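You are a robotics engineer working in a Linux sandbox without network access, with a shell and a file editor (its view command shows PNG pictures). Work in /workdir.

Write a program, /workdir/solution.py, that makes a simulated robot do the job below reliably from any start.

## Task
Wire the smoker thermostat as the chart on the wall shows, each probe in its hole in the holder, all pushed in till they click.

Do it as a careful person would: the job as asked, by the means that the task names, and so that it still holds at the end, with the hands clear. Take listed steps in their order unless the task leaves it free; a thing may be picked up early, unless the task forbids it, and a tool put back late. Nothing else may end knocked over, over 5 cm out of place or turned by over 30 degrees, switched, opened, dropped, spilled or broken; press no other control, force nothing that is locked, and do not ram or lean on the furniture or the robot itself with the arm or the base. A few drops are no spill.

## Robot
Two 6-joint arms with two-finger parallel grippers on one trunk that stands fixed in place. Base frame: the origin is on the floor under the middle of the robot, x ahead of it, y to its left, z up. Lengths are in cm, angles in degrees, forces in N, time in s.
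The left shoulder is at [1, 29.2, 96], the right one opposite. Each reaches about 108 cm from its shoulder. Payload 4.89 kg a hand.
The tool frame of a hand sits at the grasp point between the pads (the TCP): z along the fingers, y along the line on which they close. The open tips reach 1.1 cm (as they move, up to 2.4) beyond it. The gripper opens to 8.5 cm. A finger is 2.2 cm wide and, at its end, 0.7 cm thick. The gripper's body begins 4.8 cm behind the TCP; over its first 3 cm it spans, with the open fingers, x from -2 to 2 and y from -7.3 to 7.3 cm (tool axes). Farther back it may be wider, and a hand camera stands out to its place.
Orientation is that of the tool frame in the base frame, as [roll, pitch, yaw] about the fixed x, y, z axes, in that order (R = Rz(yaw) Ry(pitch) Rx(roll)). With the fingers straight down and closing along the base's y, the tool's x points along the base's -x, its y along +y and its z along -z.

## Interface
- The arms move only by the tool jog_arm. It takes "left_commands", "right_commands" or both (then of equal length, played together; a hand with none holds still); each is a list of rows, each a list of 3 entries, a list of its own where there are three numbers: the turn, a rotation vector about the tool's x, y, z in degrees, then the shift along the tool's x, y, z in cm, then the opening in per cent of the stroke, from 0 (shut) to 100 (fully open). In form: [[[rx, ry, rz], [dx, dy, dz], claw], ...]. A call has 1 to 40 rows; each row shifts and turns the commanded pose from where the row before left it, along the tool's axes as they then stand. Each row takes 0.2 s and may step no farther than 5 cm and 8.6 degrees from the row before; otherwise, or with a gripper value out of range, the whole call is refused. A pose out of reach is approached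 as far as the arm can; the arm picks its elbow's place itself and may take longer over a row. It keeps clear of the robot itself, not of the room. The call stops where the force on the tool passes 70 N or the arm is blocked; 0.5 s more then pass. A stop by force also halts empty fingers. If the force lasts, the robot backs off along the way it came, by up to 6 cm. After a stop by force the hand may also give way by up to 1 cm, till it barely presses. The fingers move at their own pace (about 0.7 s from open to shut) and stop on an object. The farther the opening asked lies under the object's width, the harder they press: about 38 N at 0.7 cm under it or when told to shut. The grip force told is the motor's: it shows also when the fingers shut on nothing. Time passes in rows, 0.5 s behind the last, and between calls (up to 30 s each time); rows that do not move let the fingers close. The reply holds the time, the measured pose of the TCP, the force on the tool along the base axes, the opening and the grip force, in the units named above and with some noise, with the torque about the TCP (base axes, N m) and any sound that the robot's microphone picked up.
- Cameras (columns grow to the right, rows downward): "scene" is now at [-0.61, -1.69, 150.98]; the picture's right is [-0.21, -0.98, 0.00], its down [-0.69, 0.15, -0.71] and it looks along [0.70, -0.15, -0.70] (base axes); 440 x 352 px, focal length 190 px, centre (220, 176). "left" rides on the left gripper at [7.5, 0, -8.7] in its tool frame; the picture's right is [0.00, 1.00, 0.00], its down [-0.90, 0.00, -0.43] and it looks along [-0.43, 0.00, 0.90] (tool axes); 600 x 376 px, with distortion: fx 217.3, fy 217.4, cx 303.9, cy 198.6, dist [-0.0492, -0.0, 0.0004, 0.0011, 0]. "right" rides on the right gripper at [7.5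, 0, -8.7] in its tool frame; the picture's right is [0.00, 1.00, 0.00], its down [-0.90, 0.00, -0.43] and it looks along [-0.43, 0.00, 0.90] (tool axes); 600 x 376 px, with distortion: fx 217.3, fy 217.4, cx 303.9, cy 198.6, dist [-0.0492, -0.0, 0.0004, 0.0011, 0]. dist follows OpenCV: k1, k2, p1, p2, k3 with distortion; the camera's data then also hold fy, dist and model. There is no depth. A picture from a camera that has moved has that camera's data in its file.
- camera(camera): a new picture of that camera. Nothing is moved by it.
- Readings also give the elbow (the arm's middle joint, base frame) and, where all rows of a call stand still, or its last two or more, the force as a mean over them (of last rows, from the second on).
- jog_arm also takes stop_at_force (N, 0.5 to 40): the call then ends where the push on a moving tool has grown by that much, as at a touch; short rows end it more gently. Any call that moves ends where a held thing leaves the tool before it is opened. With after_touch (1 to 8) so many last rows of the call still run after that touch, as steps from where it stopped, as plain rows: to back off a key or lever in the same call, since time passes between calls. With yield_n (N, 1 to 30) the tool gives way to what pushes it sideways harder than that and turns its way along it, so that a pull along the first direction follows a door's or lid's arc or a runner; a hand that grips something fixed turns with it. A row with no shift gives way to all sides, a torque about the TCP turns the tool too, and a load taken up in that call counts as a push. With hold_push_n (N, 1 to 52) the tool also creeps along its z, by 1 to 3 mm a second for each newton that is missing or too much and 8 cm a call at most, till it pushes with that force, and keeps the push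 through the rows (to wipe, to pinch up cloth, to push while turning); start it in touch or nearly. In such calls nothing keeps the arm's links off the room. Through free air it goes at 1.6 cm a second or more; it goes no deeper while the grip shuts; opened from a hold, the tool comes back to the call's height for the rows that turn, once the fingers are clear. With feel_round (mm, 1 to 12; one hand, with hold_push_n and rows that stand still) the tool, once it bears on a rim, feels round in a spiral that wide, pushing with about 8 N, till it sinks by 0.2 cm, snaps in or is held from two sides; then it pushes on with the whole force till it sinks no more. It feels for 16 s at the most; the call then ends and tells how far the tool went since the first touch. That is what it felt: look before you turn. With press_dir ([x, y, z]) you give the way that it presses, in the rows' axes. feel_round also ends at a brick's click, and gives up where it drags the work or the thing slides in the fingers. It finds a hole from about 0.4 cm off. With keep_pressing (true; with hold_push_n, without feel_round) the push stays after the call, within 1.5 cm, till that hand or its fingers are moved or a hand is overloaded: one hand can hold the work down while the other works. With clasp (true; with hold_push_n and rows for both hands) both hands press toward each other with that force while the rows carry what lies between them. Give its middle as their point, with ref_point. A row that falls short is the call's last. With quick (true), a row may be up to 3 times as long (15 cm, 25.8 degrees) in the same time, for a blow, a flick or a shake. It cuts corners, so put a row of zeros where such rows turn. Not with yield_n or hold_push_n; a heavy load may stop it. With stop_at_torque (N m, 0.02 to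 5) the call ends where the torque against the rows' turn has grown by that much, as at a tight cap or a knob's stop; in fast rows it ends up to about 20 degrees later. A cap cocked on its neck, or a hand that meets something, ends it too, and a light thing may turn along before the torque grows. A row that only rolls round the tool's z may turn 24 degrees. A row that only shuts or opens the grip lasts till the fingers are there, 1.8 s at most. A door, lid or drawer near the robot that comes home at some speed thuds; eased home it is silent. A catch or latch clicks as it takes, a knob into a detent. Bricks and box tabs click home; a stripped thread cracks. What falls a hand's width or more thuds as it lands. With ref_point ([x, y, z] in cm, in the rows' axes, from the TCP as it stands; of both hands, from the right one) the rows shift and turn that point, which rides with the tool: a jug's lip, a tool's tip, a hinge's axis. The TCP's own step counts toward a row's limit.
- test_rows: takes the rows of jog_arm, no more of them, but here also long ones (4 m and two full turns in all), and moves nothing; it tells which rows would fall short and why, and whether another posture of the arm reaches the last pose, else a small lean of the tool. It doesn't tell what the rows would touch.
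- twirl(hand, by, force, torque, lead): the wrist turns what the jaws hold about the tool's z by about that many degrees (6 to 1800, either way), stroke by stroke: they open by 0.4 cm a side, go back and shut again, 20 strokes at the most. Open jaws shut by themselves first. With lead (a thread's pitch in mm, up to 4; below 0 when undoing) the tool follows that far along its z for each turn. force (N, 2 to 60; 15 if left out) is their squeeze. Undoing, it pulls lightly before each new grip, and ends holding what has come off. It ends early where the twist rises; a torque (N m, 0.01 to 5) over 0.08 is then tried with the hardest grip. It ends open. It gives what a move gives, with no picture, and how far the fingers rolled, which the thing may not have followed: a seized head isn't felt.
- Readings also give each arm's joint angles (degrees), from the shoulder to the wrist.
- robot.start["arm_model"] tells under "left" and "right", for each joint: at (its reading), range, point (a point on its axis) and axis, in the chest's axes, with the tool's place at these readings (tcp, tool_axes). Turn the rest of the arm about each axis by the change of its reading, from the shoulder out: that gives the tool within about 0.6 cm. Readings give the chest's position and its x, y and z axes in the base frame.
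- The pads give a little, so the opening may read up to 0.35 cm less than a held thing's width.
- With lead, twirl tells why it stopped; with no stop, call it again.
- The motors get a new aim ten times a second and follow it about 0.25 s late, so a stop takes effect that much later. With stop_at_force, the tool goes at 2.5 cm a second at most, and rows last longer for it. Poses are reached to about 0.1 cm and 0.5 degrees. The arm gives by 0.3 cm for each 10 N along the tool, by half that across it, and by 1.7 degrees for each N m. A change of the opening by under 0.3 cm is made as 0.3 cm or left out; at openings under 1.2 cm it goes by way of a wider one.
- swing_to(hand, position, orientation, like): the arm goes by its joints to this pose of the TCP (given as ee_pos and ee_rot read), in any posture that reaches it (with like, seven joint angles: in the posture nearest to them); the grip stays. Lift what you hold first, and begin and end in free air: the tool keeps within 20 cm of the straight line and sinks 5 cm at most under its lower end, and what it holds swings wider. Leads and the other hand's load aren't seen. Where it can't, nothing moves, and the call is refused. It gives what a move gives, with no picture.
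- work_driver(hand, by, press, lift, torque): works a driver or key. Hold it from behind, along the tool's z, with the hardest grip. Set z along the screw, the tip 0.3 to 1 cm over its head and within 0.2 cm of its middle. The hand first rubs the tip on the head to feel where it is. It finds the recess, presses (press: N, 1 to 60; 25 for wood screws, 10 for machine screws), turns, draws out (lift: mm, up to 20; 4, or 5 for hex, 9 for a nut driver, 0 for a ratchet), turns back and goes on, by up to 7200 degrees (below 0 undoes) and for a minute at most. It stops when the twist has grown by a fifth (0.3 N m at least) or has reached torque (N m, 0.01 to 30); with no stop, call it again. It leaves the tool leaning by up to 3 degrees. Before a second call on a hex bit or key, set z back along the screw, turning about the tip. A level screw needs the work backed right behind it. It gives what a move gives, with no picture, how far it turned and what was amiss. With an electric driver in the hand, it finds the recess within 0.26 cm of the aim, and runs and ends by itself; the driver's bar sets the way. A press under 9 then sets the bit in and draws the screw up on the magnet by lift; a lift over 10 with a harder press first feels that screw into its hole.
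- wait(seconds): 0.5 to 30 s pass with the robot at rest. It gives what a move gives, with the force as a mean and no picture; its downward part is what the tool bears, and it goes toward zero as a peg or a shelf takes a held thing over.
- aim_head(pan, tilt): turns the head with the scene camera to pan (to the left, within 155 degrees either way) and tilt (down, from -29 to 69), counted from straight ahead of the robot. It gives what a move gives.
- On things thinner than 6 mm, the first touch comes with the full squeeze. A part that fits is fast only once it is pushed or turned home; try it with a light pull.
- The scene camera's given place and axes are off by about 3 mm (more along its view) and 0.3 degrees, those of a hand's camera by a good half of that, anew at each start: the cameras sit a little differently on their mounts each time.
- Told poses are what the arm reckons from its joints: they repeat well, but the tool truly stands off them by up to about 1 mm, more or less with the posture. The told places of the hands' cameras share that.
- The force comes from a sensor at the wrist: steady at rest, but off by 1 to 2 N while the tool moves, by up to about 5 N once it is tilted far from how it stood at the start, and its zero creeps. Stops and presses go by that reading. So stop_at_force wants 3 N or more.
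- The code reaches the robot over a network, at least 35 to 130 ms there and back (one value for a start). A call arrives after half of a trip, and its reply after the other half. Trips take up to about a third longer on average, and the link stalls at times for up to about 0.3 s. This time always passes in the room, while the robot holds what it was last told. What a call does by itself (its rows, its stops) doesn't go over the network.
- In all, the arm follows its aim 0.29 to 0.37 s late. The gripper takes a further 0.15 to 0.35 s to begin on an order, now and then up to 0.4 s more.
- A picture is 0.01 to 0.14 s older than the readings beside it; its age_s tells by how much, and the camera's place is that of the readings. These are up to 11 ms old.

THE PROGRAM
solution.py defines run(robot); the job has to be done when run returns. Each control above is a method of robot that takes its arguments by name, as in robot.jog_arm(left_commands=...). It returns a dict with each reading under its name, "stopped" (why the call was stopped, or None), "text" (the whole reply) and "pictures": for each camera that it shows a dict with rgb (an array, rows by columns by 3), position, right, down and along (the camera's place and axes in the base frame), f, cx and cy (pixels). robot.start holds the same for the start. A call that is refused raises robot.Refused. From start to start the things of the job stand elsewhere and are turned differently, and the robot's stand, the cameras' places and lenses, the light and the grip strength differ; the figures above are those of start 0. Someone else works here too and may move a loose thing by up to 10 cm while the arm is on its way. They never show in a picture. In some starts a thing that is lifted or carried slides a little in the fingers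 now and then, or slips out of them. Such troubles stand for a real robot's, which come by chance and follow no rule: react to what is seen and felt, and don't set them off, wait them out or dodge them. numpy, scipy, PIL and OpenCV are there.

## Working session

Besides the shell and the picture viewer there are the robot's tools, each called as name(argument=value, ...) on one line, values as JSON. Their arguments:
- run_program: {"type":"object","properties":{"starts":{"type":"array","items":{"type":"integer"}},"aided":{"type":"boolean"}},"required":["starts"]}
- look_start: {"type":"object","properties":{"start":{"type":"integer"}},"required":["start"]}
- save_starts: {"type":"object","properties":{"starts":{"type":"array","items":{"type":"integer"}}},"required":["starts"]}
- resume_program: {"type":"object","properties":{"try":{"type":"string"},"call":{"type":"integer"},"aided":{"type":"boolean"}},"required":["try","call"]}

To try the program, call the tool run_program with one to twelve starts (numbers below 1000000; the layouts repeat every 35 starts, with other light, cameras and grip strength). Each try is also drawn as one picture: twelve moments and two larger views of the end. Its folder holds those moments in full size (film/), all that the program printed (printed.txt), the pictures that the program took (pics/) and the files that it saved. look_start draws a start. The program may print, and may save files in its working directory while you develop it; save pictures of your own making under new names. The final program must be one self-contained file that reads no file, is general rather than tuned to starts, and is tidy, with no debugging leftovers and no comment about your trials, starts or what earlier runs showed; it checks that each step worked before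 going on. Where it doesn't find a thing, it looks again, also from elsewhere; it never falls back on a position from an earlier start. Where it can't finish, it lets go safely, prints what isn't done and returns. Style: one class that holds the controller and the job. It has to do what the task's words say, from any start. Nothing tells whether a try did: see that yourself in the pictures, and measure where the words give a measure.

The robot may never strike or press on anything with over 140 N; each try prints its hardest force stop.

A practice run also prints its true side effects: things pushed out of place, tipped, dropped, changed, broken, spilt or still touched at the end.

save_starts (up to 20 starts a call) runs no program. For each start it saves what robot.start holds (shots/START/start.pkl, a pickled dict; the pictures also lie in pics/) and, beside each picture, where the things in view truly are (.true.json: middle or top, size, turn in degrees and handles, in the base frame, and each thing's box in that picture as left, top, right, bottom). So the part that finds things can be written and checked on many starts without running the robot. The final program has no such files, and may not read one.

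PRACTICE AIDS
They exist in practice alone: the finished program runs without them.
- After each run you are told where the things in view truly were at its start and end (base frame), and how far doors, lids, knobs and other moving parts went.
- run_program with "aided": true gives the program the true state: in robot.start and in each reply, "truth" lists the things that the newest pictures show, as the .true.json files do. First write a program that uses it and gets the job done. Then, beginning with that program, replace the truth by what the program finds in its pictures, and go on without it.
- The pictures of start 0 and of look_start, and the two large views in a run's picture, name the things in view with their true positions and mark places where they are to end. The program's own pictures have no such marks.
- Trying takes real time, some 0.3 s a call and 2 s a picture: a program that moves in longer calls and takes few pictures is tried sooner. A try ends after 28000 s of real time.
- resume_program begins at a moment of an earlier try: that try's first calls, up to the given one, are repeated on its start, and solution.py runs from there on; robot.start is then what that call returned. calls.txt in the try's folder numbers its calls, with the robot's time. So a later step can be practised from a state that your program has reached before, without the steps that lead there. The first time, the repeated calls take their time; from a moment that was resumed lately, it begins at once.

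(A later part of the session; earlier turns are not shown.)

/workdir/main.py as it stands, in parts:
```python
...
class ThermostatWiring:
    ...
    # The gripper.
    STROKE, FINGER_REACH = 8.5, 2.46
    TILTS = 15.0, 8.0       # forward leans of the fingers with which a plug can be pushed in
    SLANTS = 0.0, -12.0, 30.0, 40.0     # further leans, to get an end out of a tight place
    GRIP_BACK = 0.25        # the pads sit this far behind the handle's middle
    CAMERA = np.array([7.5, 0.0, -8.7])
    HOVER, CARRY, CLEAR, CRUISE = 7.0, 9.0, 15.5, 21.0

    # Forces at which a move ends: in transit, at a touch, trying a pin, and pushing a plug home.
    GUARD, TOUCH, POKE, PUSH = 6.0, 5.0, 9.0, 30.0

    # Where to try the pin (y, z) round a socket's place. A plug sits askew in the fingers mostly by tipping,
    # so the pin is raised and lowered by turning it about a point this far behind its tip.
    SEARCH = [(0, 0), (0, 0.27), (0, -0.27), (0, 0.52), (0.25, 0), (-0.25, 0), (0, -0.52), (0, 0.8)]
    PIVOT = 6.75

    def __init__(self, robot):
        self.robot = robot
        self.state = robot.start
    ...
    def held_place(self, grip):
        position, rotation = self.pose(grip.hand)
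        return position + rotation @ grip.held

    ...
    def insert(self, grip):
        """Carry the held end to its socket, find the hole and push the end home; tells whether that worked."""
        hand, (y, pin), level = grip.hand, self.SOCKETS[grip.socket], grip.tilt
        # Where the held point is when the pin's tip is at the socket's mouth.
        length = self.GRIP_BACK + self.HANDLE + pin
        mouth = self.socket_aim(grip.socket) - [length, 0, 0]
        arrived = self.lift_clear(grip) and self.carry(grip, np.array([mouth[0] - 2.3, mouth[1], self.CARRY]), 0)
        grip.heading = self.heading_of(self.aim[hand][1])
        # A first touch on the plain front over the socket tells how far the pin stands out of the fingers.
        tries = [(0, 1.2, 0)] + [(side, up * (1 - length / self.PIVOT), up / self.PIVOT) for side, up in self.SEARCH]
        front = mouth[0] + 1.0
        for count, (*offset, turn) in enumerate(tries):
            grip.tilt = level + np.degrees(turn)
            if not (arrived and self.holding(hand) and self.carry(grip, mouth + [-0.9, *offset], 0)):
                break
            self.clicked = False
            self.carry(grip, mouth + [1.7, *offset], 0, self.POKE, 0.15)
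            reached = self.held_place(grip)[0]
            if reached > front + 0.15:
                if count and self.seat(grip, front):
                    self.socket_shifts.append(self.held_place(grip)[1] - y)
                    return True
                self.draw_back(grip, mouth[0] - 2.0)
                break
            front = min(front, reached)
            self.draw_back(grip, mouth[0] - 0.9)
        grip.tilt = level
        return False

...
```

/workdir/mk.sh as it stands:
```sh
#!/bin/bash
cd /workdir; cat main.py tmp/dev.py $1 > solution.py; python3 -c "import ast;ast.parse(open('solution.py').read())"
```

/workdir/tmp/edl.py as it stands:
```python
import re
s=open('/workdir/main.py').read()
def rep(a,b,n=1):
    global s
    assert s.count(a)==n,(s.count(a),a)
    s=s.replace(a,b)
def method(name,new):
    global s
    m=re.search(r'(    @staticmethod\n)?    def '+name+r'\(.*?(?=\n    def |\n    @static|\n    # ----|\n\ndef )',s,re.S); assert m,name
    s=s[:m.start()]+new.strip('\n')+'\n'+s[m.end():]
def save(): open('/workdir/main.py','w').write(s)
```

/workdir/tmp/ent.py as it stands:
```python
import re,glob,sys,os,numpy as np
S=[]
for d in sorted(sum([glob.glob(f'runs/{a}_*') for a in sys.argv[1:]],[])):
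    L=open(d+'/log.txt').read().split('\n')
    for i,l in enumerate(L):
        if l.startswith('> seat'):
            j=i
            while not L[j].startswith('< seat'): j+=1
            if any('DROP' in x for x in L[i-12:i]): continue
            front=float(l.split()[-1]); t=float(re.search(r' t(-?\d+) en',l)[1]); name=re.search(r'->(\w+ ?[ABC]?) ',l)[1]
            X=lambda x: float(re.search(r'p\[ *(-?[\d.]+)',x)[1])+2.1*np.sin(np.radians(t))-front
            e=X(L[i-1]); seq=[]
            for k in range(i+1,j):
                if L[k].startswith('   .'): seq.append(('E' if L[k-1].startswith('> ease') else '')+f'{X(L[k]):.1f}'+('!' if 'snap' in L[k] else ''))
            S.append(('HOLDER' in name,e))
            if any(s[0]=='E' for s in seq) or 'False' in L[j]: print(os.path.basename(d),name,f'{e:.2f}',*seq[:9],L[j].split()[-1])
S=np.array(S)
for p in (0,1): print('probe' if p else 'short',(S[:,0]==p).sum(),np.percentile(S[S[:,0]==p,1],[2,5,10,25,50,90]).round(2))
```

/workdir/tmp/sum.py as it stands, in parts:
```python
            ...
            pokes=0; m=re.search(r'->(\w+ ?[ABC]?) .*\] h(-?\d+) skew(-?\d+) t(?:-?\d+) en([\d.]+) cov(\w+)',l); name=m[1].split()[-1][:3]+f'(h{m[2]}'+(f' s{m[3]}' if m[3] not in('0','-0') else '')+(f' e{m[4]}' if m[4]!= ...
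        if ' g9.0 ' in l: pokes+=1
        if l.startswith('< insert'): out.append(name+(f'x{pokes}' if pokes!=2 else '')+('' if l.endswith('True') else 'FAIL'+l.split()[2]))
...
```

```bash
cd /workdir/tmp; cat > e11.py <<'EOF'
from edl import *
rep('''    # Forces at which a move ends: in transit, at a touch, trying a pin, and pushing a plug home.
    GUARD, TOUCH, POKE, PUSH = 6.0, 5.0, 9.0, 30.0
''','''    # Forces at which a move ends: in transit, at a touch, trying a probe, trying a plug, and pushing either home.
    GUARD, TOUCH, NUDGE, POKE, PUSH = 6.0, 5.0, 5.5, 9.0, 30.0
''')
rep('''        front = mouth[0] + 1.0
        for count''','''        front = mouth[0] + 1.0
        # A probe that meets the rim tips in the fingers: it is tried gently, and is in only once it has gone deep.
        force, step, depth = (self.NUDGE, 0.07, 0.6) if pin == self.PROBE else (self.POKE, 0.15, 0.15)
        for count''')
rep('''0, self.POKE, 0.15)
            reached = self.held_place(grip)[0]
            if reached > front + 0.15:''','''0, force, step)
            reached = self.held_place(grip)[0]
            if reached > front + depth:''')
save()
EOF
python3 e11.py; cd ..; cp main.py tmp/main_v11.py; sed -i "s/if ' g9.0 ' in l: pokes+=1/if ' g9.0 ' in l or ' g5.5 ' in l: pokes+=1/" tmp/sum.py; ./mk.sh; diff tmp/main_v10.py main.py; python3 -c "
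for l,k in zip([24,25,26,27,28,29,30,31,32,33,34,18],range(15,27)): print(35*k+l,end=', ')"
```

```text
59,60c59,60
<     # Forces at which a move ends: in transit, at a touch, trying a pin, and pushing a plug home.
<     GUARD, TOUCH, POKE, PUSH = 6.0, 5.0, 9.0, 30.0
---
>     # Forces at which a move ends: in transit, at a touch, trying a probe, trying a plug, and pushing either home.
>     GUARD, TOUCH, NUDGE, POKE, PUSH = 6.0, 5.0, 5.5, 9.0, 30.0
908a909,910
>         # A probe that meets the rim tips in the fingers: it is tried gently, and is in only once it has gone deep.
>         force, step, depth = (self.NUDGE, 0.07, 0.6) if pin == self.PROBE else (self.POKE, 0.15, 0.15)
914c916
<             self.carry(grip, mouth + [1.7, *offset], 0, self.POKE, 0.15)
---
>             self.carry(grip, mouth + [1.7, *offset], 0, force, step)
916c918
<             if reached > front + 0.15:
---
>             if reached > front + depth:
549, 585, 621, 657, 693, 729, 765, 801, 837, 873, 909, 928, 
```

run_program(starts=[549,585,621,657,693,729,765,801,837,873,909,928])

```text
start 549: the program ran to its end; ended at 698 s after 308 calls; force stops 0; side effects: none; picture: runs/036_start549/film.png
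truly, at the start (base frame, cm): black lead middle [67.8, 17.6, 74.3]; black plug middle [77.5, 19.4, 74.7], turned -95.0 degrees; black plug middle [77.1, 14.2, 74.7], turned -95.0 degrees; white lead middle [63.4, 6.0, 74.3]; white plug middle [73.2, 4.6, 74.7], turned -113.0 degrees; white plug middle [71.2, -0.1, 74.7], turned -113.0 degrees; red lead middle [64.5, -9.7, 74.3]; red plug middle [74.8, -9.2, 74.7], turned -101.0 degrees; red probe middle [74.1, -14.3, 74.7], turned -101.0 degrees; blue lead middle [66.2, -19.6, 74.3]; blue plug middle [76.2, -22.1, 74.7], turned -118.0 degrees; blue probe middle [74.1, -26.8, 74.7], turned -118.0 degrees; yellow lead middle [65.0, -37.7, 74.3]; yellow plug middle [74.2, -33.1, 74.7], turned -78.0 degrees; yellow probe middle [75.6, -38.1, 74.7], turned -78.0 degrees; chimney cap middle [79.7, 28.5, 76.6], turned -90.0 degrees
truly, at the end (base frame, cm): black lead middle [72.9, 2.7, 76.8]; black plug middle [81.5, 12.0, 79.0], turned -90.0 degrees; black plug middle [81.5, -6.4, 79.0], turned -90.0 degrees; white lead middle [72.4, -4.2, 76.4]; white plug middle [81.5, 1.8, 79.0], turned -90.0 degrees; white plug middle [81.5, -10.2, 79.0], turned -90.0 degrees; red lead middle [73.6, -23.5, 76.8]; red plug middle [81.7, -14.0, 79.0], turned -90.0 degrees; red probe middle [83.5, -32.2, 79.0], turned -90.0 degrees; blue lead middle [73.7, -27.2, 76.6]; blue plug middle [81.7, -17.8, 79.0], turned -90.0 degrees; blue probe middle [83.5, -36.4, 79.0], turned -90.0 degrees; yellow lead middle [72.6, -25.1, 76.9]; yellow plug middle [81.7, -21.6, 79.0], turned -90.0 degrees; yellow probe middle [83.5, -28.0, 79.0], turned -90.0 degrees; drip pan middle [48.2, 35.2, 76.1], turned 0.0 degrees
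blue lead: pushed into FLAT
blue lead: pushed into HOLDER C
red lead: pushed into HOLDER B
red lead: pushed into PIT
yellow lead: pushed into POINT
yellow lead: pushed into HOLDER A
white lead: pushed into FAN
white lead: pushed into BLOWER
black lead: pushed into POWER
black lead: pushed into BATTERY
all five leads are wired
calls 308 pics 56 clock 697.8

start 585: the program ran to its end; ended at 907 s after 376 calls; force stops 0; side effects: none; picture: runs/036_start585/film.png
truly, at the start (base frame, cm): black lead middle [66.7, 10.1, 74.4]; black plug middle [75.0, 15.4, 74.7], turned -73.0 degrees; black plug middle [76.5, 10.4, 74.7], turned -75.0 degrees; white lead middle [70.6, 5.1, 74.3]; white plug middle [80.4, 4.0, 74.7], turned -112.0 degrees; white plug middle [78.4, -0.8, 74.7], turned -112.0 degrees; red lead middle [71.8, -7.0, 74.3]; red probe middle [80.8, -12.7, 74.7], turned -108.0 degrees; blue lead middle [63.4, -19.6, 74.2]; blue plug middle [73.7, -19.3, 74.7], turned -102.0 degrees; blue probe middle [72.9, -24.4, 74.7], turned -102.0 degrees; yellow lead middle [65.4, -33.8, 74.3]; yellow plug middle [75.7, -33.5, 74.7], turned -102.0 degrees; yellow probe middle [75.0, -38.6, 74.7], turned -102.0 degrees; drip pan middle [53.2, 35.2, 76.1], turned 0.0 degrees; cooking grate middle [70.3, 38.2, 75.9], turned -90.0 degrees
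truly, at the end (base frame, cm): black lead middle [78.0, 2.7, 76.7]; black plug middle [86.5, 12.0, 79.0], turned -90.0 degrees; white lead middle [77.5, -4.2, 76.4]; white plug middle [86.5, 1.8, 79.0], turned -90.0 degrees; red lead middle [78.8, -24.0, 76.6]; red probe middle [88.5, -32.2, 79.0], turned -90.0 degrees; blue lead middle [78.8, -27.2, 76.4]; blue probe middle [88.5, -36.4, 79.0], turned -90.0 degrees; yellow lead middle [77.9, -23.1, 76.7]; yellow probe middle [88.5, -28.0, 79.0], turned -90.0 degrees; drip pan middle [53.2, 35.2, 76.1], turned 0.0 degrees; cooking grate middle [70.3, 38.2, 75.9], turned -90.0 degrees; heat baffle middle [57.3, 55.2, 77.2], turned 0.0 degrees; peppered brisket piece middle [50.1, 55.5, 76.0], turned 0.0 degrees
blue lead: pushed into FLAT
blue lead: pushed into HOLDER C
red lead: pushed into HOLDER B
red lead: pushed into PIT
yellow lead: pushed into POINT
yellow lead: pushed into HOLDER A
white lead: pushed into FAN
white lead: pushed into BLOWER
black lead: pushed into POWER
black lead: pushed into BATTERY
all five leads are wired
calls 376 pics 64 clock 906.5

start 621: the program ran to its end; ended at 1228 s after 518 calls; force stops 0; side effects: none; picture: runs/036_start621/film.png
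truly, at the start (base frame, cm): black lead middle [65.7, 11.4, 74.3]; black plug middle [75.6, 11.5, 74.7], turned -105.0 degrees; black plug middle [74.3, 6.5, 74.7], turned -105.0 degrees; white lead middle [71.0, 0.9, 74.4]; white plug middle [81.3, 2.9, 74.7], turned -94.0 degrees; white plug middle [79.6, -1.8, 74.7], turned -88.0 degrees; red lead middle [71.4, -7.8, 74.4]; red plug middle [81.5, -10.1, 74.7], turned -112.0 degrees; red probe middle [79.5, -14.6, 74.7], turned -118.0 degrees; blue lead middle [72.4, -23.4, 74.3]; blue plug middle [82.7, -23.1, 74.7], turned -102.0 degrees; blue probe middle [82.0, -28.3, 74.7], turned -102.0 degrees; yellow lead middle [65.9, -38.7, 74.3]; yellow plug middle [75.3, -34.3, 74.7], turned -78.0 degrees; yellow probe middle [76.6, -39.3, 74.7], turned -78.0 degrees; drip pan middle [53.2, 35.2, 76.1], turned 0.0 degrees
truly, at the end (base frame, cm): black lead middle [77.9, 2.9, 76.8]; black plug middle [86.5, 12.0, 79.0], turned -90.0 degrees; white lead middle [77.5, -4.2, 76.3]; white plug middle [86.4, 1.8, 78.9], turned -90.0 degrees; red lead middle [78.8, -23.5, 76.3]; red probe middle [88.5, -32.2, 79.0], turned -90.0 degrees; blue lead middle [78.8, -27.3, 76.3]; blue probe middle [88.5, -36.4, 79.0], turned -90.0 degrees; yellow lead middle [77.7, -25.3, 76.8]; yellow probe middle [88.5, -28.0, 79.0], turned -90.0 degrees; drip pan middle [53.2, 35.2, 76.1], turned 0.0 degrees; cooking grate middle [70.3, 38.2, 75.9], turned -90.0 degrees; heat baffle middle [57.3, 55.2, 77.2], turned 0.0 degrees; peppered brisket piece middle [50.1, 55.5, 76.0], turned 0.0 degrees
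blue lead: pushed into FLAT
blue lead: pushed into HOLDER C
red lead: pushed into HOLDER B
red lead: pushed into PIT
yellow lead: pushed into POINT
yellow lead: pushed into HOLDER A
white lead: pushed into BLOWER
white lead: pushed into FAN
black lead: pushed into BATTERY
black lead: pushed into POWER
all five leads are wired
calls 518 pics 87 clock 1228.1

start 657: the program ran to its end; ended at 750 s after 318 calls; force stops 0; side effects: none; picture: runs/036_start657/film.png
truly, at the start (base frame, cm): black lead middle [60.0, 9.1, 74.0]; black plug middle [68.9, 13.2, 74.7], turned -80.0 degrees; black plug middle [69.8, 8.1, 74.7], turned -80.0 degrees; white lead middle [72.3, 5.8, 74.3]; white plug middle [81.6, 2.4, 74.7], turned -126.0 degrees; white plug middle [78.6, -1.8, 74.7], turned -126.0 degrees; red lead middle [69.1, -9.7, 74.3]; red plug middle [79.3, -7.7, 74.7], turned -93.0 degrees; red probe middle [79.3, -12.9, 74.7], turned -93.0 degrees; blue lead middle [68.2, -30.4, 74.3]; blue plug middle [75.8, -23.5, 74.7], turned -61.0 degrees; blue probe middle [78.6, -27.8, 74.7], turned -61.0 degrees; yellow lead middle [71.2, -42.9, 74.3]; yellow plug middle [80.2, -37.8, 74.7], turned -74.0 degrees; yellow probe middle [81.9, -42.7, 74.7], turned -74.0 degrees; drip pan middle [53.2, 35.2, 76.1], turned 0.0 degrees
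truly, at the end (base frame, cm): black lead middle [78.0, 3.0, 76.8]; black plug middle [86.5, 12.0, 79.0], turned -90.0 degrees; white lead middle [77.5, -4.2, 76.4]; white plug middle [86.5, 1.8, 79.0], turned -90.0 degrees; red lead middle [78.5, -23.5, 76.8]; red probe middle [88.5, -32.2, 79.0], turned -90.0 degrees; blue lead middle [78.7, -27.1, 76.6]; blue probe middle [88.5, -36.4, 79.0], turned -90.0 degrees; yellow lead middle [77.7, -25.2, 76.9]; yellow probe middle [88.5, -28.0, 79.0], turned -90.0 degrees; drip pan middle [53.2, 35.2, 76.1], turned 0.0 degrees; cooking grate middle [70.3, 38.2, 75.9], turned -90.0 degrees; heat baffle middle [57.3, 55.2, 77.2], turned 0.0 degrees; peppered brisket piece middle [50.1, 55.5, 76.0], turned 0.0 degrees
blue lead: pushed into FLAT
blue lead: pushed into HOLDER C
red lead: pushed into HOLDER B
red lead: pushed into PIT
yellow lead: pushed into POINT
yellow lead: pushed into HOLDER A
white lead: pushed into FAN
white lead: pushed into BLOWER
black lead: pushed into BATTERY
black lead: pushed into POWER
all five leads are wired
calls 318 pics 59 clock 750.2

start 693: the program ran to its end; ended at 709 s after 309 calls; force stops 0; side effects: none; picture: runs/036_start693/film.png
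truly, at the start (base frame, cm): black lead middle [72.7, 3.8, 74.2]; black plug middle [80.8, 8.6, 74.7], turned -76.0 degrees; black plug middle [82.9, 4.0, 74.7], turned -77.0 degrees; white lead middle [75.1, 0.3, 74.5]; white plug middle [85.7, -4.1, 74.7], turned -117.0 degrees; white plug middle [79.9, -6.2, 74.7], turned -120.0 degrees; red lead middle [70.3, -25.8, 74.3]; red plug middle [77.2, -18.1, 74.7], turned -56.0 degrees; red probe middle [80.5, -22.2, 74.7], turned -56.0 degrees; blue lead middle [70.4, -29.9, 74.5]; blue plug middle [80.3, -31.5, 74.7], turned -111.0 degrees; blue probe middle [79.1, -36.5, 74.7], turned -114.0 degrees; yellow lead middle [72.9, -51.3, 74.3]; yellow plug middle [82.6, -47.7, 74.7], turned -83.0 degrees; yellow probe middle [83.5, -52.8, 74.7], turned -83.0 degrees; drip pan middle [53.2, 25.2, 76.1], turned 0.0 degrees
truly, at the end (base frame, cm): black lead middle [78.0, -7.3, 76.7]; black plug middle [86.5, 2.0, 79.0], turned -90.0 degrees; black plug middle [86.5, -16.4, 79.0], turned -90.0 degrees; white lead middle [77.4, -14.2, 76.4]; white plug middle [86.5, -8.2, 79.0], turned -90.0 degrees; white plug middle [86.5, -20.2, 79.0], turned -90.0 degrees; red lead middle [78.6, -33.6, 76.8]; red plug middle [86.7, -24.0, 79.0], turned -90.0 degrees; red probe middle [88.5, -42.2, 79.0], turned -90.0 degrees; blue lead middle [78.7, -37.2, 76.5]; blue plug middle [86.7, -27.8, 79.0], turned -90.0 degrees; blue probe middle [88.5, -46.4, 79.0], turned -90.0 degrees; yellow lead middle [77.6, -35.2, 76.9]; yellow plug middle [86.7, -31.6, 79.0], turned -90.0 degrees; yellow probe middle [88.5, -38.0, 79.0], turned -90.0 degrees; drip pan middle [53.2, 25.2, 76.1], turned 0.0 degrees
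blue lead: pushed into FLAT
blue lead: pushed into HOLDER C
red lead: pushed into HOLDER B
red lead: pushed into PIT
yellow lead: pushed into POINT
yellow lead: pushed into HOLDER A
white lead: pushed into FAN
white lead: pushed into BLOWER
black lead: pushed into POWER
black lead: pushed into BATTERY
all five leads are wired
calls 309 pics 56 clock 708.8

start 729: the program ran to its end; ended at 691 s after 301 calls; force stops 0; side effects: none; picture: runs/036_start729/film.png
truly, at the start (base frame, cm): black lead middle [64.3, 10.6, 74.2]; black plug middle [72.2, 16.5, 74.7], turned -69.0 degrees; black plug middle [74.1, 11.7, 74.7], turned -69.0 degrees; white lead middle [71.2, 1.7, 74.3]; white plug middle [81.0, 3.1, 74.7], turned -97.0 degrees; red lead middle [68.0, -11.7, 74.3]; red plug middle [78.3, -11.7, 74.7], turned -104.0 degrees; red probe middle [77.4, -16.8, 74.7], turned -104.0 degrees; blue lead middle [68.3, -22.6, 74.3]; blue plug middle [78.7, -22.5, 74.7], turned -103.0 degrees; blue probe middle [77.8, -27.6, 74.7], turned -103.0 degrees; yellow lead middle [74.0, -37.3, 74.3]; yellow plug middle [83.9, -40.3, 74.7], turned -121.0 degrees; yellow probe middle [81.5, -44.9, 74.7], turned -121.0 degrees; drip pan middle [53.2, 35.2, 76.1], turned 0.0 degrees; cooking grate middle [70.3, 38.2, 75.9], turned -90.0 degrees
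truly, at the end (base frame, cm): black lead middle [77.9, 2.7, 76.9]; black plug middle [86.5, 12.0, 79.0], turned -90.0 degrees; white lead middle [77.4, -4.3, 76.7]; white plug middle [86.5, 1.8, 79.0], turned -90.0 degrees; red lead middle [78.5, -23.6, 76.9]; red probe middle [88.5, -32.2, 79.0], turned -90.0 degrees; blue lead middle [78.6, -27.2, 76.7]; blue probe middle [88.5, -36.4, 79.0], turned -90.0 degrees; yellow lead middle [77.6, -25.1, 77.1]; yellow probe middle [88.5, -28.0, 79.0], turned -90.0 degrees; drip pan middle [53.2, 35.2, 76.1], turned 0.0 degrees; cooking grate middle [70.3, 38.2, 75.9], turned -90.0 degrees; heat baffle middle [57.3, 55.2, 77.2], turned 0.0 degrees; peppered brisket piece middle [50.1, 55.5, 76.0], turned 0.0 degrees
blue lead: pushed into FLAT
blue lead: pushed into HOLDER C
red lead: pushed into HOLDER B
red lead: pushed into PIT
yellow lead: pushed into POINT
yellow lead: pushed into HOLDER A
white lead: pushed into FAN
white lead: pushed into BLOWER
black lead: pushed into POWER
black lead: pushed into BATTERY
all five leads are wired
calls 301 pics 53 clock 690.5

start 765: the program ran to its end; ended at 704 s after 301 calls; force stops 0; side effects: none; picture: runs/036_start765/film.png
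truly, at the start (base frame, cm): black lead middle [67.3, 6.1, 74.4]; black plug middle [74.8, 13.1, 74.7], turned -63.0 degrees; black plug middle [76.6, 8.2, 74.7], turned -64.0 degrees; white lead middle [73.4, 1.8, 74.3]; white plug middle [83.2, 2.9, 74.7], turned -99.0 degrees; white plug middle [82.3, -2.2, 74.7], turned -99.0 degrees; red lead middle [69.7, -9.0, 74.3]; red plug middle [79.7, -6.6, 74.7], turned -90.0 degrees; red probe middle [80.0, -11.7, 74.7], turned -90.0 degrees; blue lead middle [69.5, -22.3, 74.3]; blue plug middle [79.9, -22.0, 74.7], turned -102.0 degrees; blue probe middle [79.1, -27.1, 74.7], turned -102.0 degrees; yellow lead middle [65.7, -36.3, 74.3]; yellow plug middle [75.0, -31.8, 74.7], turned -78.0 degrees; yellow probe middle [76.3, -36.8, 74.7], turned -78.0 degrees; drip pan middle [53.2, 35.2, 76.1], turned 0.0 degrees
truly, at the end (base frame, cm): black lead middle [77.9, 2.7, 76.9]; black plug middle [86.5, 12.0, 79.0], turned -90.0 degrees; white lead middle [77.4, -4.2, 76.6]; white plug middle [86.5, 1.8, 79.0], turned -90.0 degrees; red lead middle [78.6, -23.6, 76.8]; red probe middle [88.5, -32.2, 79.0], turned -90.0 degrees; blue lead middle [78.6, -27.1, 76.6]; blue probe middle [88.5, -36.4, 79.0], turned -90.0 degrees; yellow lead middle [77.6, -25.1, 77.0]; yellow probe middle [88.5, -28.0, 79.0], turned -90.0 degrees; drip pan middle [53.2, 35.2, 76.1], turned 0.0 degrees; cooking grate middle [70.3, 38.2, 75.9], turned -90.0 degrees; heat baffle middle [57.3, 55.2, 77.2], turned 0.0 degrees; peppered brisket piece middle [50.1, 55.5, 76.0], turned 0.0 degrees
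blue lead: pushed into FLAT
blue lead: pushed into HOLDER C
red lead: pushed into HOLDER B
red lead: pushed into PIT
yellow lead: pushed into POINT
yellow lead: pushed into HOLDER A
white lead: pushed into FAN
white lead: pushed into BLOWER
black lead: pushed into POWER
black lead: pushed into BATTERY
all five leads are wired
calls 301 pics 56 clock 704.4

start 801: the program ran to its end; ended at 840 s after 348 calls; force stops 1, the hardest at 70 N; side effects: none; picture: runs/036_start801/film.png
truly, at the start (base frame, cm): black lead middle [69.5, 16.7, 74.3]; black plug middle [79.3, 18.0, 74.7], turned -98.0 degrees; black plug middle [78.6, 12.9, 74.7], turned -98.0 degrees; white lead middle [66.3, -2.7, 74.3]; white plug middle [73.5, 4.0, 74.7], turned -63.0 degrees; white plug middle [75.9, -0.6, 74.7], turned -63.0 degrees; red lead middle [62.2, -12.5, 74.3]; red plug middle [71.2, -7.5, 74.7], turned -75.0 degrees; red probe middle [72.9, -12.4, 74.7], turned -75.0 degrees; blue lead middle [63.0, -27.4, 74.3]; blue plug middle [73.0, -24.9, 74.7], turned -89.0 degrees; blue probe middle [73.4, -30.0, 74.7], turned -89.0 degrees; yellow lead middle [63.1, -38.7, 74.3]; yellow plug middle [72.4, -34.2, 74.7], turned -78.0 degrees; yellow probe middle [73.8, -39.2, 74.7], turned -78.0 degrees; drip pan middle [48.2, 35.2, 76.1], turned 0.0 degrees
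truly, at the end (base frame, cm): black lead middle [73.0, 2.7, 76.8]; black plug middle [81.5, 12.0, 79.0], turned -90.0 degrees; black plug middle [81.5, -6.4, 79.0], turned -90.0 degrees; white lead middle [72.4, -4.2, 76.4]; white plug middle [81.5, 1.8, 79.0], turned -90.0 degrees; white plug middle [81.5, -10.2, 79.0], turned -90.0 degrees; red lead middle [73.6, -23.5, 76.8]; red plug middle [81.7, -14.0, 79.0], turned -90.0 degrees; red probe middle [83.5, -32.2, 79.0], turned -90.0 degrees; blue lead middle [73.6, -27.5, 76.8]; blue plug middle [81.7, -17.8, 79.0], turned -90.0 degrees; blue probe middle [83.5, -36.4, 79.0], turned -90.0 degrees; yellow lead middle [72.6, -25.2, 76.9]; yellow plug middle [81.7, -21.6, 79.0], turned -90.0 degrees; yellow probe middle [83.5, -28.0, 79.0], turned -90.0 degrees; drip pan middle [48.2, 35.2, 76.1], turned 0.0 degrees
blue lead: pushed into HOLDER C
blue lead: pushed into FLAT
red lead: pushed into HOLDER B
red lead: pushed into PIT
yellow lead: pushed into POINT
yellow lead: pushed into HOLDER A
white lead: pushed into FAN
white lead: pushed into BLOWER
black lead: pushed into POWER
black lead: pushed into BATTERY
all five leads are wired
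calls 348 pics 66 clock 839.6

start 837: the program ran to its end; ended at 706 s after 311 calls; force stops 0; side effects: none; picture: runs/036_start837/film.png
truly, at the start (base frame, cm): black lead middle [67.0, 12.9, 74.3]; black plug middle [76.8, 13.2, 74.7], turned -104.0 degrees; black plug middle [75.6, 8.2, 74.7], turned -104.0 degrees; white lead middle [68.1, 2.4, 74.3]; white plug middle [77.6, -0.2, 74.7], turned -120.0 degrees; white plug middle [75.0, -4.6, 74.7], turned -120.0 degrees; red lead middle [68.9, -14.5, 74.4]; red plug middle [78.0, -9.6, 74.7], turned -75.0 degrees; red probe middle [79.6, -14.5, 74.7], turned -75.0 degrees; blue lead middle [67.3, -20.1, 74.3]; blue plug middle [77.6, -19.5, 74.7], turned -100.0 degrees; blue probe middle [77.0, -24.6, 74.7], turned -100.0 degrees; yellow lead middle [65.7, -35.2, 74.3]; yellow plug middle [76.0, -35.0, 74.7], turned -103.0 degrees; yellow probe middle [75.2, -40.1, 74.7], turned -103.0 degrees; drip pan middle [53.2, 35.2, 76.1], turned 0.0 degrees
truly, at the end (base frame, cm): black lead middle [78.0, 2.7, 76.8]; black plug middle [86.5, 12.0, 79.0], turned -90.0 degrees; white lead middle [77.4, -4.2, 76.5]; white plug middle [86.5, 1.8, 79.0], turned -90.0 degrees; red lead middle [80.0, -23.7, 76.8]; red probe middle [88.5, -32.2, 79.0], turned -90.0 degrees; blue lead middle [81.2, -28.5, 76.8]; blue probe middle [88.5, -36.4, 79.0], turned -90.0 degrees; yellow lead middle [77.7, -25.2, 76.7]; yellow probe middle [88.5, -28.0, 79.0], turned -90.0 degrees; drip pan middle [53.2, 35.2, 76.1], turned 0.0 degrees; cooking grate middle [70.3, 38.2, 75.9], turned -90.0 degrees; heat baffle middle [57.3, 55.2, 77.2], turned 0.0 degrees; peppered brisket piece middle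 [50.1, 55.5, 76.0], turned 0.0 degrees
blue lead: pushed into FLAT
blue lead: pushed into HOLDER C
red lead: pushed into HOLDER B
red lead: pushed into PIT
yellow lead: pushed into POINT
yellow lead: pushed into HOLDER A
white lead: pushed into FAN
white lead: pushed into BLOWER
black lead: pushed into POWER
black lead: pushed into BATTERY
all five leads are wired
calls 311 pics 56 clock 705.9

start 873: the program ran to its end; ended at 741 s after 310 calls; force stops 0; side effects: none; picture: runs/036_start873/film.png
truly, at the start (base frame, cm): black lead middle [72.6, 17.7, 74.3]; black plug middle [82.1, 15.1, 74.7], turned -121.0 degrees; black plug middle [79.4, 10.6, 74.7], turned -121.0 degrees; white lead middle [73.6, 0.7, 74.3]; white plug middle [82.1, 5.7, 74.7], turned -75.0 degrees; white plug middle [83.4, 0.7, 74.7], turned -75.0 degrees; red lead middle [67.5, -7.8, 74.3]; red plug middle [77.8, -6.6, 74.7], turned -97.0 degrees; red probe middle [77.4, -11.8, 74.7], turned -97.0 degrees; blue lead middle [69.2, -25.8, 74.3]; blue plug middle [78.7, -22.0, 74.7], turned -82.0 degrees; blue probe middle [79.8, -27.0, 74.7], turned -82.0 degrees; yellow lead middle [69.4, -44.6, 74.3]; yellow plug middle [76.9, -37.5, 74.7], turned -60.0 degrees; yellow probe middle [79.7, -41.8, 74.7], turned -60.0 degrees; drip pan middle [53.2, 35.2, 76.1], turned 0.0 degrees
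truly, at the end (base frame, cm): black lead middle [78.0, 2.7, 76.8]; black plug middle [86.5, 12.0, 79.0], turned -90.0 degrees; white lead middle [77.4, -4.2, 76.4]; white plug middle [86.5, 1.8, 79.0], turned -90.0 degrees; red lead middle [78.6, -23.5, 76.8]; red probe middle [88.5, -32.2, 79.0], turned -90.0 degrees; blue lead middle [78.6, -27.2, 76.6]; blue probe middle [88.5, -36.4, 79.0], turned -90.0 degrees; yellow lead middle [77.6, -25.2, 76.9]; yellow probe middle [88.5, -28.0, 79.0], turned -90.0 degrees; drip pan middle [53.2, 35.2, 76.1], turned 0.0 degrees; cooking grate middle [70.3, 38.2, 75.9], turned -90.0 degrees; heat baffle middle [57.3, 55.2, 77.2], turned 0.0 degrees; peppered brisket piece middle [50.1, 55.5, 76.0], turned 0.0 degrees
blue lead: pushed into FLAT
blue lead: pushed into HOLDER C
red lead: pushed into HOLDER B
red lead: pushed into PIT
yellow lead: pushed into POINT
yellow lead: pushed into HOLDER A
white lead: pushed into FAN
white lead: pushed into BLOWER
black lead: pushed into POWER
black lead: pushed into BATTERY
all five leads are wired
calls 310 pics 56 clock 740.9

start 909: the program ran to its end; ended at 807 s after 337 calls; force stops 0; side effects: none; picture: runs/036_start909/film.png
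truly, at the start (base frame, cm): black lead middle [60.7, 13.0, 74.1]; black plug middle [71.2, 14.1, 74.7], turned -90.0 degrees; black plug middle [69.0, 9.7, 74.7], turned -97.0 degrees; white lead middle [64.7, 1.1, 74.2]; white plug middle [74.5, 2.9, 74.7], turned -86.0 degrees; white plug middle [73.8, -2.1, 74.7], turned -99.0 degrees; red lead middle [67.2, -18.1, 74.5]; red plug middle [75.5, -12.1, 74.7], turned -67.0 degrees; red probe middle [78.0, -16.7, 74.7], turned -71.0 degrees; blue lead middle [67.3, -20.1, 74.3]; blue plug middle [77.2, -23.3, 74.7], turned -121.0 degrees; blue probe middle [74.7, -27.8, 74.7], turned -121.0 degrees; yellow lead middle [73.6, -34.4, 74.3]; yellow plug middle [84.0, -34.8, 74.7], turned -106.0 degrees; yellow probe middle [82.8, -39.9, 74.7], turned -106.0 degrees; drip pan middle [53.2, 35.2, 76.1], turned 0.0 degrees
truly, at the end (base frame, cm): black lead middle [78.0, 2.7, 76.8]; black plug middle [86.5, 12.0, 79.0], turned -90.0 degrees; white lead middle [77.4, -4.1, 76.4]; white plug middle [86.5, 1.9, 78.9], turned -91.0 degrees; red lead middle [78.9, -22.2, 77.5]; red probe middle [88.5, -32.2, 79.0], turned 90.0 degrees; blue lead middle [78.6, -27.3, 76.7]; blue probe middle [88.5, -36.4, 79.0], turned -90.0 degrees; yellow lead middle [77.5, -25.1, 77.6]; yellow probe middle [88.5, -28.0, 79.0], turned -90.0 degrees; drip pan middle [53.2, 35.2, 76.1], turned 0.0 degrees; cooking grate middle [70.3, 38.2, 75.9], turned -90.0 degrees; heat baffle middle [57.3, 55.2, 77.2], turned 0.0 degrees; peppered brisket piece middle [50.1, 55.5, 76.0], turned 0.0 degrees
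blue lead: pushed into FLAT
blue lead: pushed into HOLDER C
red lead: pushed into HOLDER B
red lead: pushed into PIT
yellow lead: pushed into POINT
yellow lead: pushed into HOLDER A
white lead: pushed into FAN
white lead: pushed into BLOWER
black lead: pushed into POWER
black lead: pushed into BATTERY
all five leads are wired
calls 337 pics 56 clock 806.6

start 928: the program ran to its end; ended at 1176 s after 516 calls; force stops 0; side effects: none; picture: runs/036_start928/film.png
truly, at the start (base frame, cm): black lead middle [67.2, 11.1, 74.3]; black plug middle [77.0, 11.9, 74.7], turned -101.0 degrees; black plug middle [76.1, 6.8, 74.7], turned -101.0 degrees; white lead middle [65.8, -3.6, 74.3]; white plug middle [74.9, -0.4, 74.7], turned -85.0 degrees; white plug middle [75.6, -5.4, 74.7], turned -88.0 degrees; red lead middle [60.6, -9.6, 74.4]; red plug middle [70.9, -10.2, 74.7], turned -107.0 degrees; red probe middle [69.8, -15.5, 74.7], turned -108.0 degrees; blue lead middle [61.4, -24.9, 74.4]; blue plug middle [70.7, -20.5, 74.7], turned -78.0 degrees; blue probe middle [72.1, -25.6, 74.7], turned -80.0 degrees; yellow lead middle [57.3, -33.2, 74.3]; yellow plug middle [67.2, -31.3, 74.8], turned -98.0 degrees; yellow probe middle [67.7, -36.8, 74.7], turned -92.0 degrees; drip pan middle [48.2, 35.2, 76.1], turned 0.0 degrees
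truly, at the end (base frame, cm): black lead middle [72.9, 2.7, 76.9]; black plug middle [81.5, 12.0, 79.0], turned -90.0 degrees; black plug middle [81.5, -6.4, 79.0], turned -90.0 degrees; white lead middle [72.5, -4.1, 76.5]; white plug middle [81.5, 1.8, 79.0], turned -90.0 degrees; white plug middle [81.5, -10.2, 79.0], turned -90.0 degrees; red lead middle [73.7, -23.5, 76.5]; red plug middle [81.7, -14.0, 79.0], turned -90.0 degrees; red probe middle [83.5, -32.2, 79.0], turned -90.0 degrees; blue lead middle [73.9, -27.3, 76.2]; blue plug middle [81.7, -17.8, 79.0], turned -90.0 degrees; blue probe middle [83.5, -36.4, 79.0], turned -90.0 degrees; yellow lead middle [73.2, -25.4, 76.7]; yellow plug middle [81.7, -21.6, 79.0], turned -90.0 degrees; yellow probe middle [83.5, -28.0, 79.0], turned -90.0 degrees; drip pan middle [48.2, 35.2, 76.1], turned 0.0 degrees
blue lead: pushed into HOLDER C
blue lead: pushed into FLAT
red lead: pushed into HOLDER B
red lead: pushed into PIT
yellow lead: pushed into POINT
yellow lead: pushed into HOLDER A
white lead: pushed into BLOWER
white lead: pushed into FAN
black lead: pushed into POWER
black lead: pushed into BATTERY
all five leads are wired
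calls 516 pics 80 clock 1176.2
```

```bash
cd /workdir; python3 tmp/sum.py 036; python3 tmp/ent.py 036; for d in runs/036_*; do echo -n "$(grep -c 'snap$' $d/log.txt) "; done
```

```text
036_start549 | room put#32 put#50 | blu FLA(h-26) C(h-31) | red B(h-12) PIT(h67) | yel POI(h-9) A(h-64) | whi FAN(h-24) BLO(h45) | bla POW(h-5) BAT(h50 s-15) | insp == ['all five leads are wired', 'calls 308 pics 56 clock 697.8']
036_start585 | room put#32 put#50 | blu FLA(h-11) C(h-66) | red B(h-19) put#144 PIT(h49) | yel POI(h-9) A(h-63)x9FAIL#241 put#241 A(h-28) | whi FAN(h-23) BLO(h36) | bla POW(h17) BAT(h75) | insp == ['all five leads are wired', 'calls 376 pics 64 clock 906.5']
036_start621 | room put#32 put#50 | blu FLA(h-11) C(h-24) | red B(h-30) drag#141 PICK#157 PICK#168 PICK#179 PICK#190 PICK#201 put#217 feel#246 PIT(h-2) | yel POI(h-9) A(h-63) | whi BLO(h68) drag#335 snag#364 FAN(h-65 e4.5 c)x0FAIL#364 put#364 FAN(h-27) | bla BAT(h-13) POW(h-48) | insp P P P P P P P == ['all five leads are wired', 'calls 518 pics 87 clock 1228.1']
036_start657 | room put#32 put#50 | blu FLA(h30) C(h-39) | red B(h-4) PIT(h71) | yel POI(h-9) feel#196 A(h-63) | whi FAN(h-36) BLO(h14) | bla BAT(h35) PICK#284 POW(h-59) | insp == ['all five leads are wired', 'calls 318 pics 59 clock 750.2']
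036_start693 | room put#32 put#51 | blu FLA(h-20) C(h-30) | red B(h32) PIT(h78) | yel POI(h-11) feel#200 A(h-64) | whi FAN(h-31) BLO(h17 s-15) | bla POW(h13) BAT(h67) | insp == ['all five leads are wired', 'calls 309 pics 56 clock 708.8']
036_start729 | room | blu FLA(h-13) C(h-42)x3 | red B(h-15 c) PIT(h69) | yel put#135 feel#166 POI(h4)x3 A(h-65) | whi FAN(h-8)x3 BLO(h34) | bla POW(h21) BAT(h86) | insp == ['all five leads are wired', 'calls 301 pics 53 clock 690.5']
036_start765 | room put#32 put#50 | blu FLA(h-11) C(h-35) | red B(h-1) PIT(h72) | yel POI(h-9) A(h-63) | whi FAN(h-10) BLO(h28) | bla POW(h30) BAT(h72) | insp == ['all five leads are wired', 'calls 301 pics 56 clock 704.4']
036_start801 | room put#32 put#50 | blu C(h-1) FLA(h47) | red B(h13) PIT(h80) | yel POI(h-9) A(h-62) | whi FAN(h27) BLO(h47) | bla POW(h-7) APP#280 APP#288 put#303 BAT(h42 e2.5) | insp == ['all five leads are wired', 'calls 348 pics 66 clock 839.6']
036_start837 | room put#32 put#50 | blu FLA(h-9) C(h-32) | red B(h62) PIT(h79) | yel POI(h-10) A(h-64) | whi FAN(h-31) BLO(h33) | bla POW(h-14) BAT(h61) | insp == ['all five leads are wired', 'calls 311 pics 56 clock 705.9']
036_start873 | room put#36 put#54 | blu FLA(h9) C(h-31) | red B(h-8) PIT(h77) | yel POI(h-8) A(h-64) | whi FAN(h15) BLO(h41) | bla POW(h-31) BAT(h39 s-15) | insp == ['all five leads are wired', 'calls 310 pics 56 clock 740.9']
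036_start909 | room put#32 put#51 | blu again#80 FLA(h-30) feel#108 C(h-58) | red B(h-17) PIT(h72) | yel POI(h-11) A(h-68) | whi FAN(h-9) BLO(h56)x3 | bla POW(h-7) BAT(h82) | insp P == ['all five leads are wired', 'calls 337 pics 56 clock 806.6']
036_start928 | room put#32 put#51 | blu C(h65) FLA(h67) | red B(h-20) PIT(h76) | yel put#170 put#195 feel#231 POI(h-7)x3FAIL#234 put#234 POI(h-11 s15)x9FAIL#284 put#284 POI(h-2 e3.0) drag#332 A(h-25 e2.5 c) | whi BLO(h6) FAN(h-15) | bla BAT(h-10)x9FAIL#456 put#456 POW(h-16) BAT(h66) | insp == ['all five leads are wired', 'calls 516 pics 80 clock 1176.2']
036_start621 PIT 0.71 1.1 E1.3 1.6! True
036_start657 HOLDER A 1.66 3.2 E5.2! 5.7 5.6 True
036_start693 HOLDER A 1.65 3.1 E5.2! 5.8 5.7 True
036_start729 POINT 0.59 1.2 E1.2 1.5! True
036_start909 HOLDER C 1.70 3.1 E5.2! 5.7 5.7 True
036_start928 POINT 0.72 0.9 E0.9 0.9 False
short 85 [0.32 0.35 0.37 0.43 0.46 0.92]
probe 36 [1.44 1.61 1.66 1.7  1.82 1.98]
10 10 10 10 10 10 10 10 10 10 10 10 
```

```bash
cd /workdir; grep -n "STOP" runs/036_start801/log.txt | grep -v "force on the tool change" | cut -c1-330; echo; grep -n -i "70\b" runs/036_start801/calls.txt | head; cat tmp/lg.sh; head -5 runs/036_start801/calls.txt
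```

```text
202:   . #126 t290 r n19 g30.0 p[ -1.49 -18.16   7.07] h-0 F[-2.6  0.1  3.8] op1.41 STOP stopped in row 19 (right hand): the force on the tool passed its limit at 70 N (the readings are from after the stop); the commanded pose is now the measured one snap

70:70 149.4 s jog_arm
170:170 395.5 s jog_arm
270:270 653.0 s jog_arm
318:318 770.4 s jog_arm
#!/bin/bash
# lg.sh run from to [width] [filter]
awk -v a=$2 -v b=$3 '{if(match($0,/#[0-9]+/)) n=substr($0,RSTART+1,RLENGTH-1)+0; if(n>=a&&n<=b) print}' /workdir/runs/$1/log.txt | sed 's/STOP stopped in row/ST/; s/(\(right\|left\) hand): the force on the tool.*/F/' | grep -v "${5:-zzzz}" | cut -c1-${4:-170}
1 1.6 s jog_arm
2 1.7 s camera
3 3.9 s jog_arm
4 6.7 s jog_arm
5 6.8 s camera
```

```bash
cd /workdir; tmp/lg.sh 036_start585 205 244 200
```

```text
   . #205 t480 r n2 g5.0 p[ -5.78 -28.72   9.69] h-63 F[ 0.8  0.1 -0.3] op2.96  
  look v039 #206 right [ -5.78 -28.72   9.69]
  found end[yellow [ -5.73 -28.96   0.68] h-64 p0 m0.95 pin0.28] 
< approach #206 grip[right yellow->HOLDER A at [ -5.69 -28.98   0.68] h-63 skew0 t15 en0.0 covFalse flip0 behind0.0 op3.0 direct1 cost0.4]
   . #207 t482 r n1 g5.0 p[ -5.91 -28.53   8.2 ] h-63 F[ 0.7  0.3 -0.6] op2.96  
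   . #208 t485 r n2 g5.0 p[ -5.88 -28.52   4.34] h-63 F[ 1.   0.7 -0.9] op2.96  
   . #209 t487 r n7 g5.0 p[ -5.91 -28.43   2.74] h-63 F[ 0.4  0.5 -0.3] op2.96  
   . #210 t489 r n1 g- p[ -5.91 -28.51   2.74] h-63 F[ 0.4  0.5 -0.6] op1.40  
  look v040 #211 right [ -5.91 -28.51   2.74]
< pick #211 True
> insert #211 grip[right yellow->HOLDER A at [ -5.69 -28.98   0.68] h-63 skew0 t15 en0.0 covFalse flip0 behind0.0 op3.0 direct1 cost0.4]
   . #212 t494 r n3 g6.0 p[ -5.9  -28.48  11.04] h-63 F[ 0.8  0.7 -1.7] op1.40  
   . #213 t495 r n1 g6.0 p[ -8.04 -28.47  11.03] h-63 F[ 1.3  0.6 -0.9] op1.40  
   . #214 t502 r n16 g6.0 p[ -9.57 -14.01  11.06] h0 F[ 0.6 -0.2 -1. ] op1.40  
   . #215 t504 r n2 g6.0 p[ -8.23 -14.01   8.32] h0 F[ 0.4  0.4 -0.8] op1.40  
   . #216 t508 r n38 g5.5 p[ -7.16 -13.98   8.32] h0 F[-0.5  0.6 -1.8] op1.40 ST 18 F
   . #217 t510 r n1 g30.0 p[ -8.18 -13.99   8.32] h0 F[ 1.   0.5 -1.6] op1.40  
   . #218 t511 r n1 g6.0 p[ -8.2  -13.99   7.05] h0 F[ 0.3  0.8 -0.8] op1.40  
   . #219 t515 r n38 g5.5 p[ -6.93 -13.96   7.01] h0 F[ 0.5  0.1 -1.3] op1.40 ST 20 F
   . #220 t517 r n1 g30.0 p[ -8.2  -13.94   6.98] h0 F[ 0.7  0.2 -1.7] op1.40  
   . #221 t518 r n1 g6.0 p[ -8.21 -13.98   7.05] h0 F[ 0.6  0.3 -1.3] op1.40  
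   . #222 t522 r n37 g5.5 p[ -7.16 -13.95   6.95] h-0 F[-0.2  0.4 -1.7] op1.40 ST 18 F
   . #223 t523 r n1 g30.0 p[ -8.27 -13.96   7.02] h-0 F[ 0.4  0.4 -1. ] op1.40  
   . #224 t524 r n2 g6.0 p[ -8.13 -13.96   7.17] h-0 F[ 0.1  0.7 -1.3] op1.40  
   . #225 t529 r n38 g5.5 p[ -7.07 -13.93   7.07] h-0 F[-0.1  0.3 -1.3] op1.40 ST 18 F
   . #226 t530 r n1 g30.0 p[ -8.12 -13.94   7.07] h-0 F[ 0.7  0.8 -1.6] op1.40  
   . #227 t531 r n2 g6.0 p[ -8.32 -13.98   7.02] h0 F[ 0.9  0.8 -1.4] op1.40  
   . #228 t536 r n38 g5.5 p[ -7.32 -14.     7.  ] h0 F[-0.5  0.  -1.8] op1.40 ST 20 F
   . #229 t537 r n1 g30.0 p[ -8.24 -14.01   7.08] h0 F[ 0.7  0.8 -1.3] op1.40  
   . #230 t538 r n2 g6.0 p[ -8.2  -13.67   7.12] h-0 F[ 0.2 -0.2 -1.6] op1.40  
   . #231 t542 r n38 g5.5 p[ -7.15 -13.64   7.08] h-0 F[-0.7  0.7 -1.1] op1.40 ST 17 F
   . #232 t543 r n1 g30.0 p[ -8.18 -13.68   7.06] h-0 F[ 0.6  0.4 -1.1] op1.40  
   . #233 t544 r n1 g6.0 p[ -8.16 -14.26   7.05] h-0 F[ 0.2  0.3 -1.3] op1.40  
   . #234 t548 r n38 g5.5 p[ -7.16 -14.24   7.  ] h-0 F[-0.9  0.5 -1.1] op1.40 ST 17 F
   . #235 t550 r n1 g30.0 p[ -8.16 -14.25   7.06] h-0 F[ 0.9  0.5 -1.3] op1.40  
   . #236 t551 r n2 g6.0 p[ -8.03 -13.98   7.12] h-0 F[ 0.1  0.2 -1.3] op1.40  
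   . #237 t555 r n38 g5.5 p[ -6.99 -13.94   7.21] h-0 F[-0.6  0.2 -1.3] op1.40 ST 18 F
   . #238 t556 r n1 g30.0 p[ -8.01 -13.92   7.14] h-0 F[ 0.4  0.6 -1.5] op1.40  
   . #239 t558 r n3 g6.0 p[ -8.42 -14.03   7.03] h-0 F[ 0.3  1.1 -2.2] op1.40  
   . #240 t562 r n38 g5.5 p[ -7.35 -13.99   6.89] h-0 F[-0.7  0.4 -1.7] op1.40 ST 20 F
   . #241 t563 r n1 g30.0 p[ -8.37 -14.02   6.89] h-0 F[ 0.8  0.4 -1.9] op1.40  
< insert #241 False
> put_down #241 view grip[right yellow->HOLDER A at [ -5.69 -28.98   0.68] h0 skew63 t15 en0.0 covFalse flip0 behind0.0 op3.0 direct1 cost0.4] (-9.5, -14.0, 0.0) 1.0
   . #242 t566 r n2 g6.0 p[ -8.44 -14.01  10.97] h-0 F[ 0.6  0.4 -2.4] op1.40  
   . #243 t572 r n5 g6.0 p[-22.01 -15.51  11.1 ] h-0 F[ 0.5  0.5 -1.3] op1.40  
   . #244 t576 r n3 g5.0 p[-22.03 -15.54   4.28] h-0 F[ 0.1  0.9 -1.1] op1.40  
```

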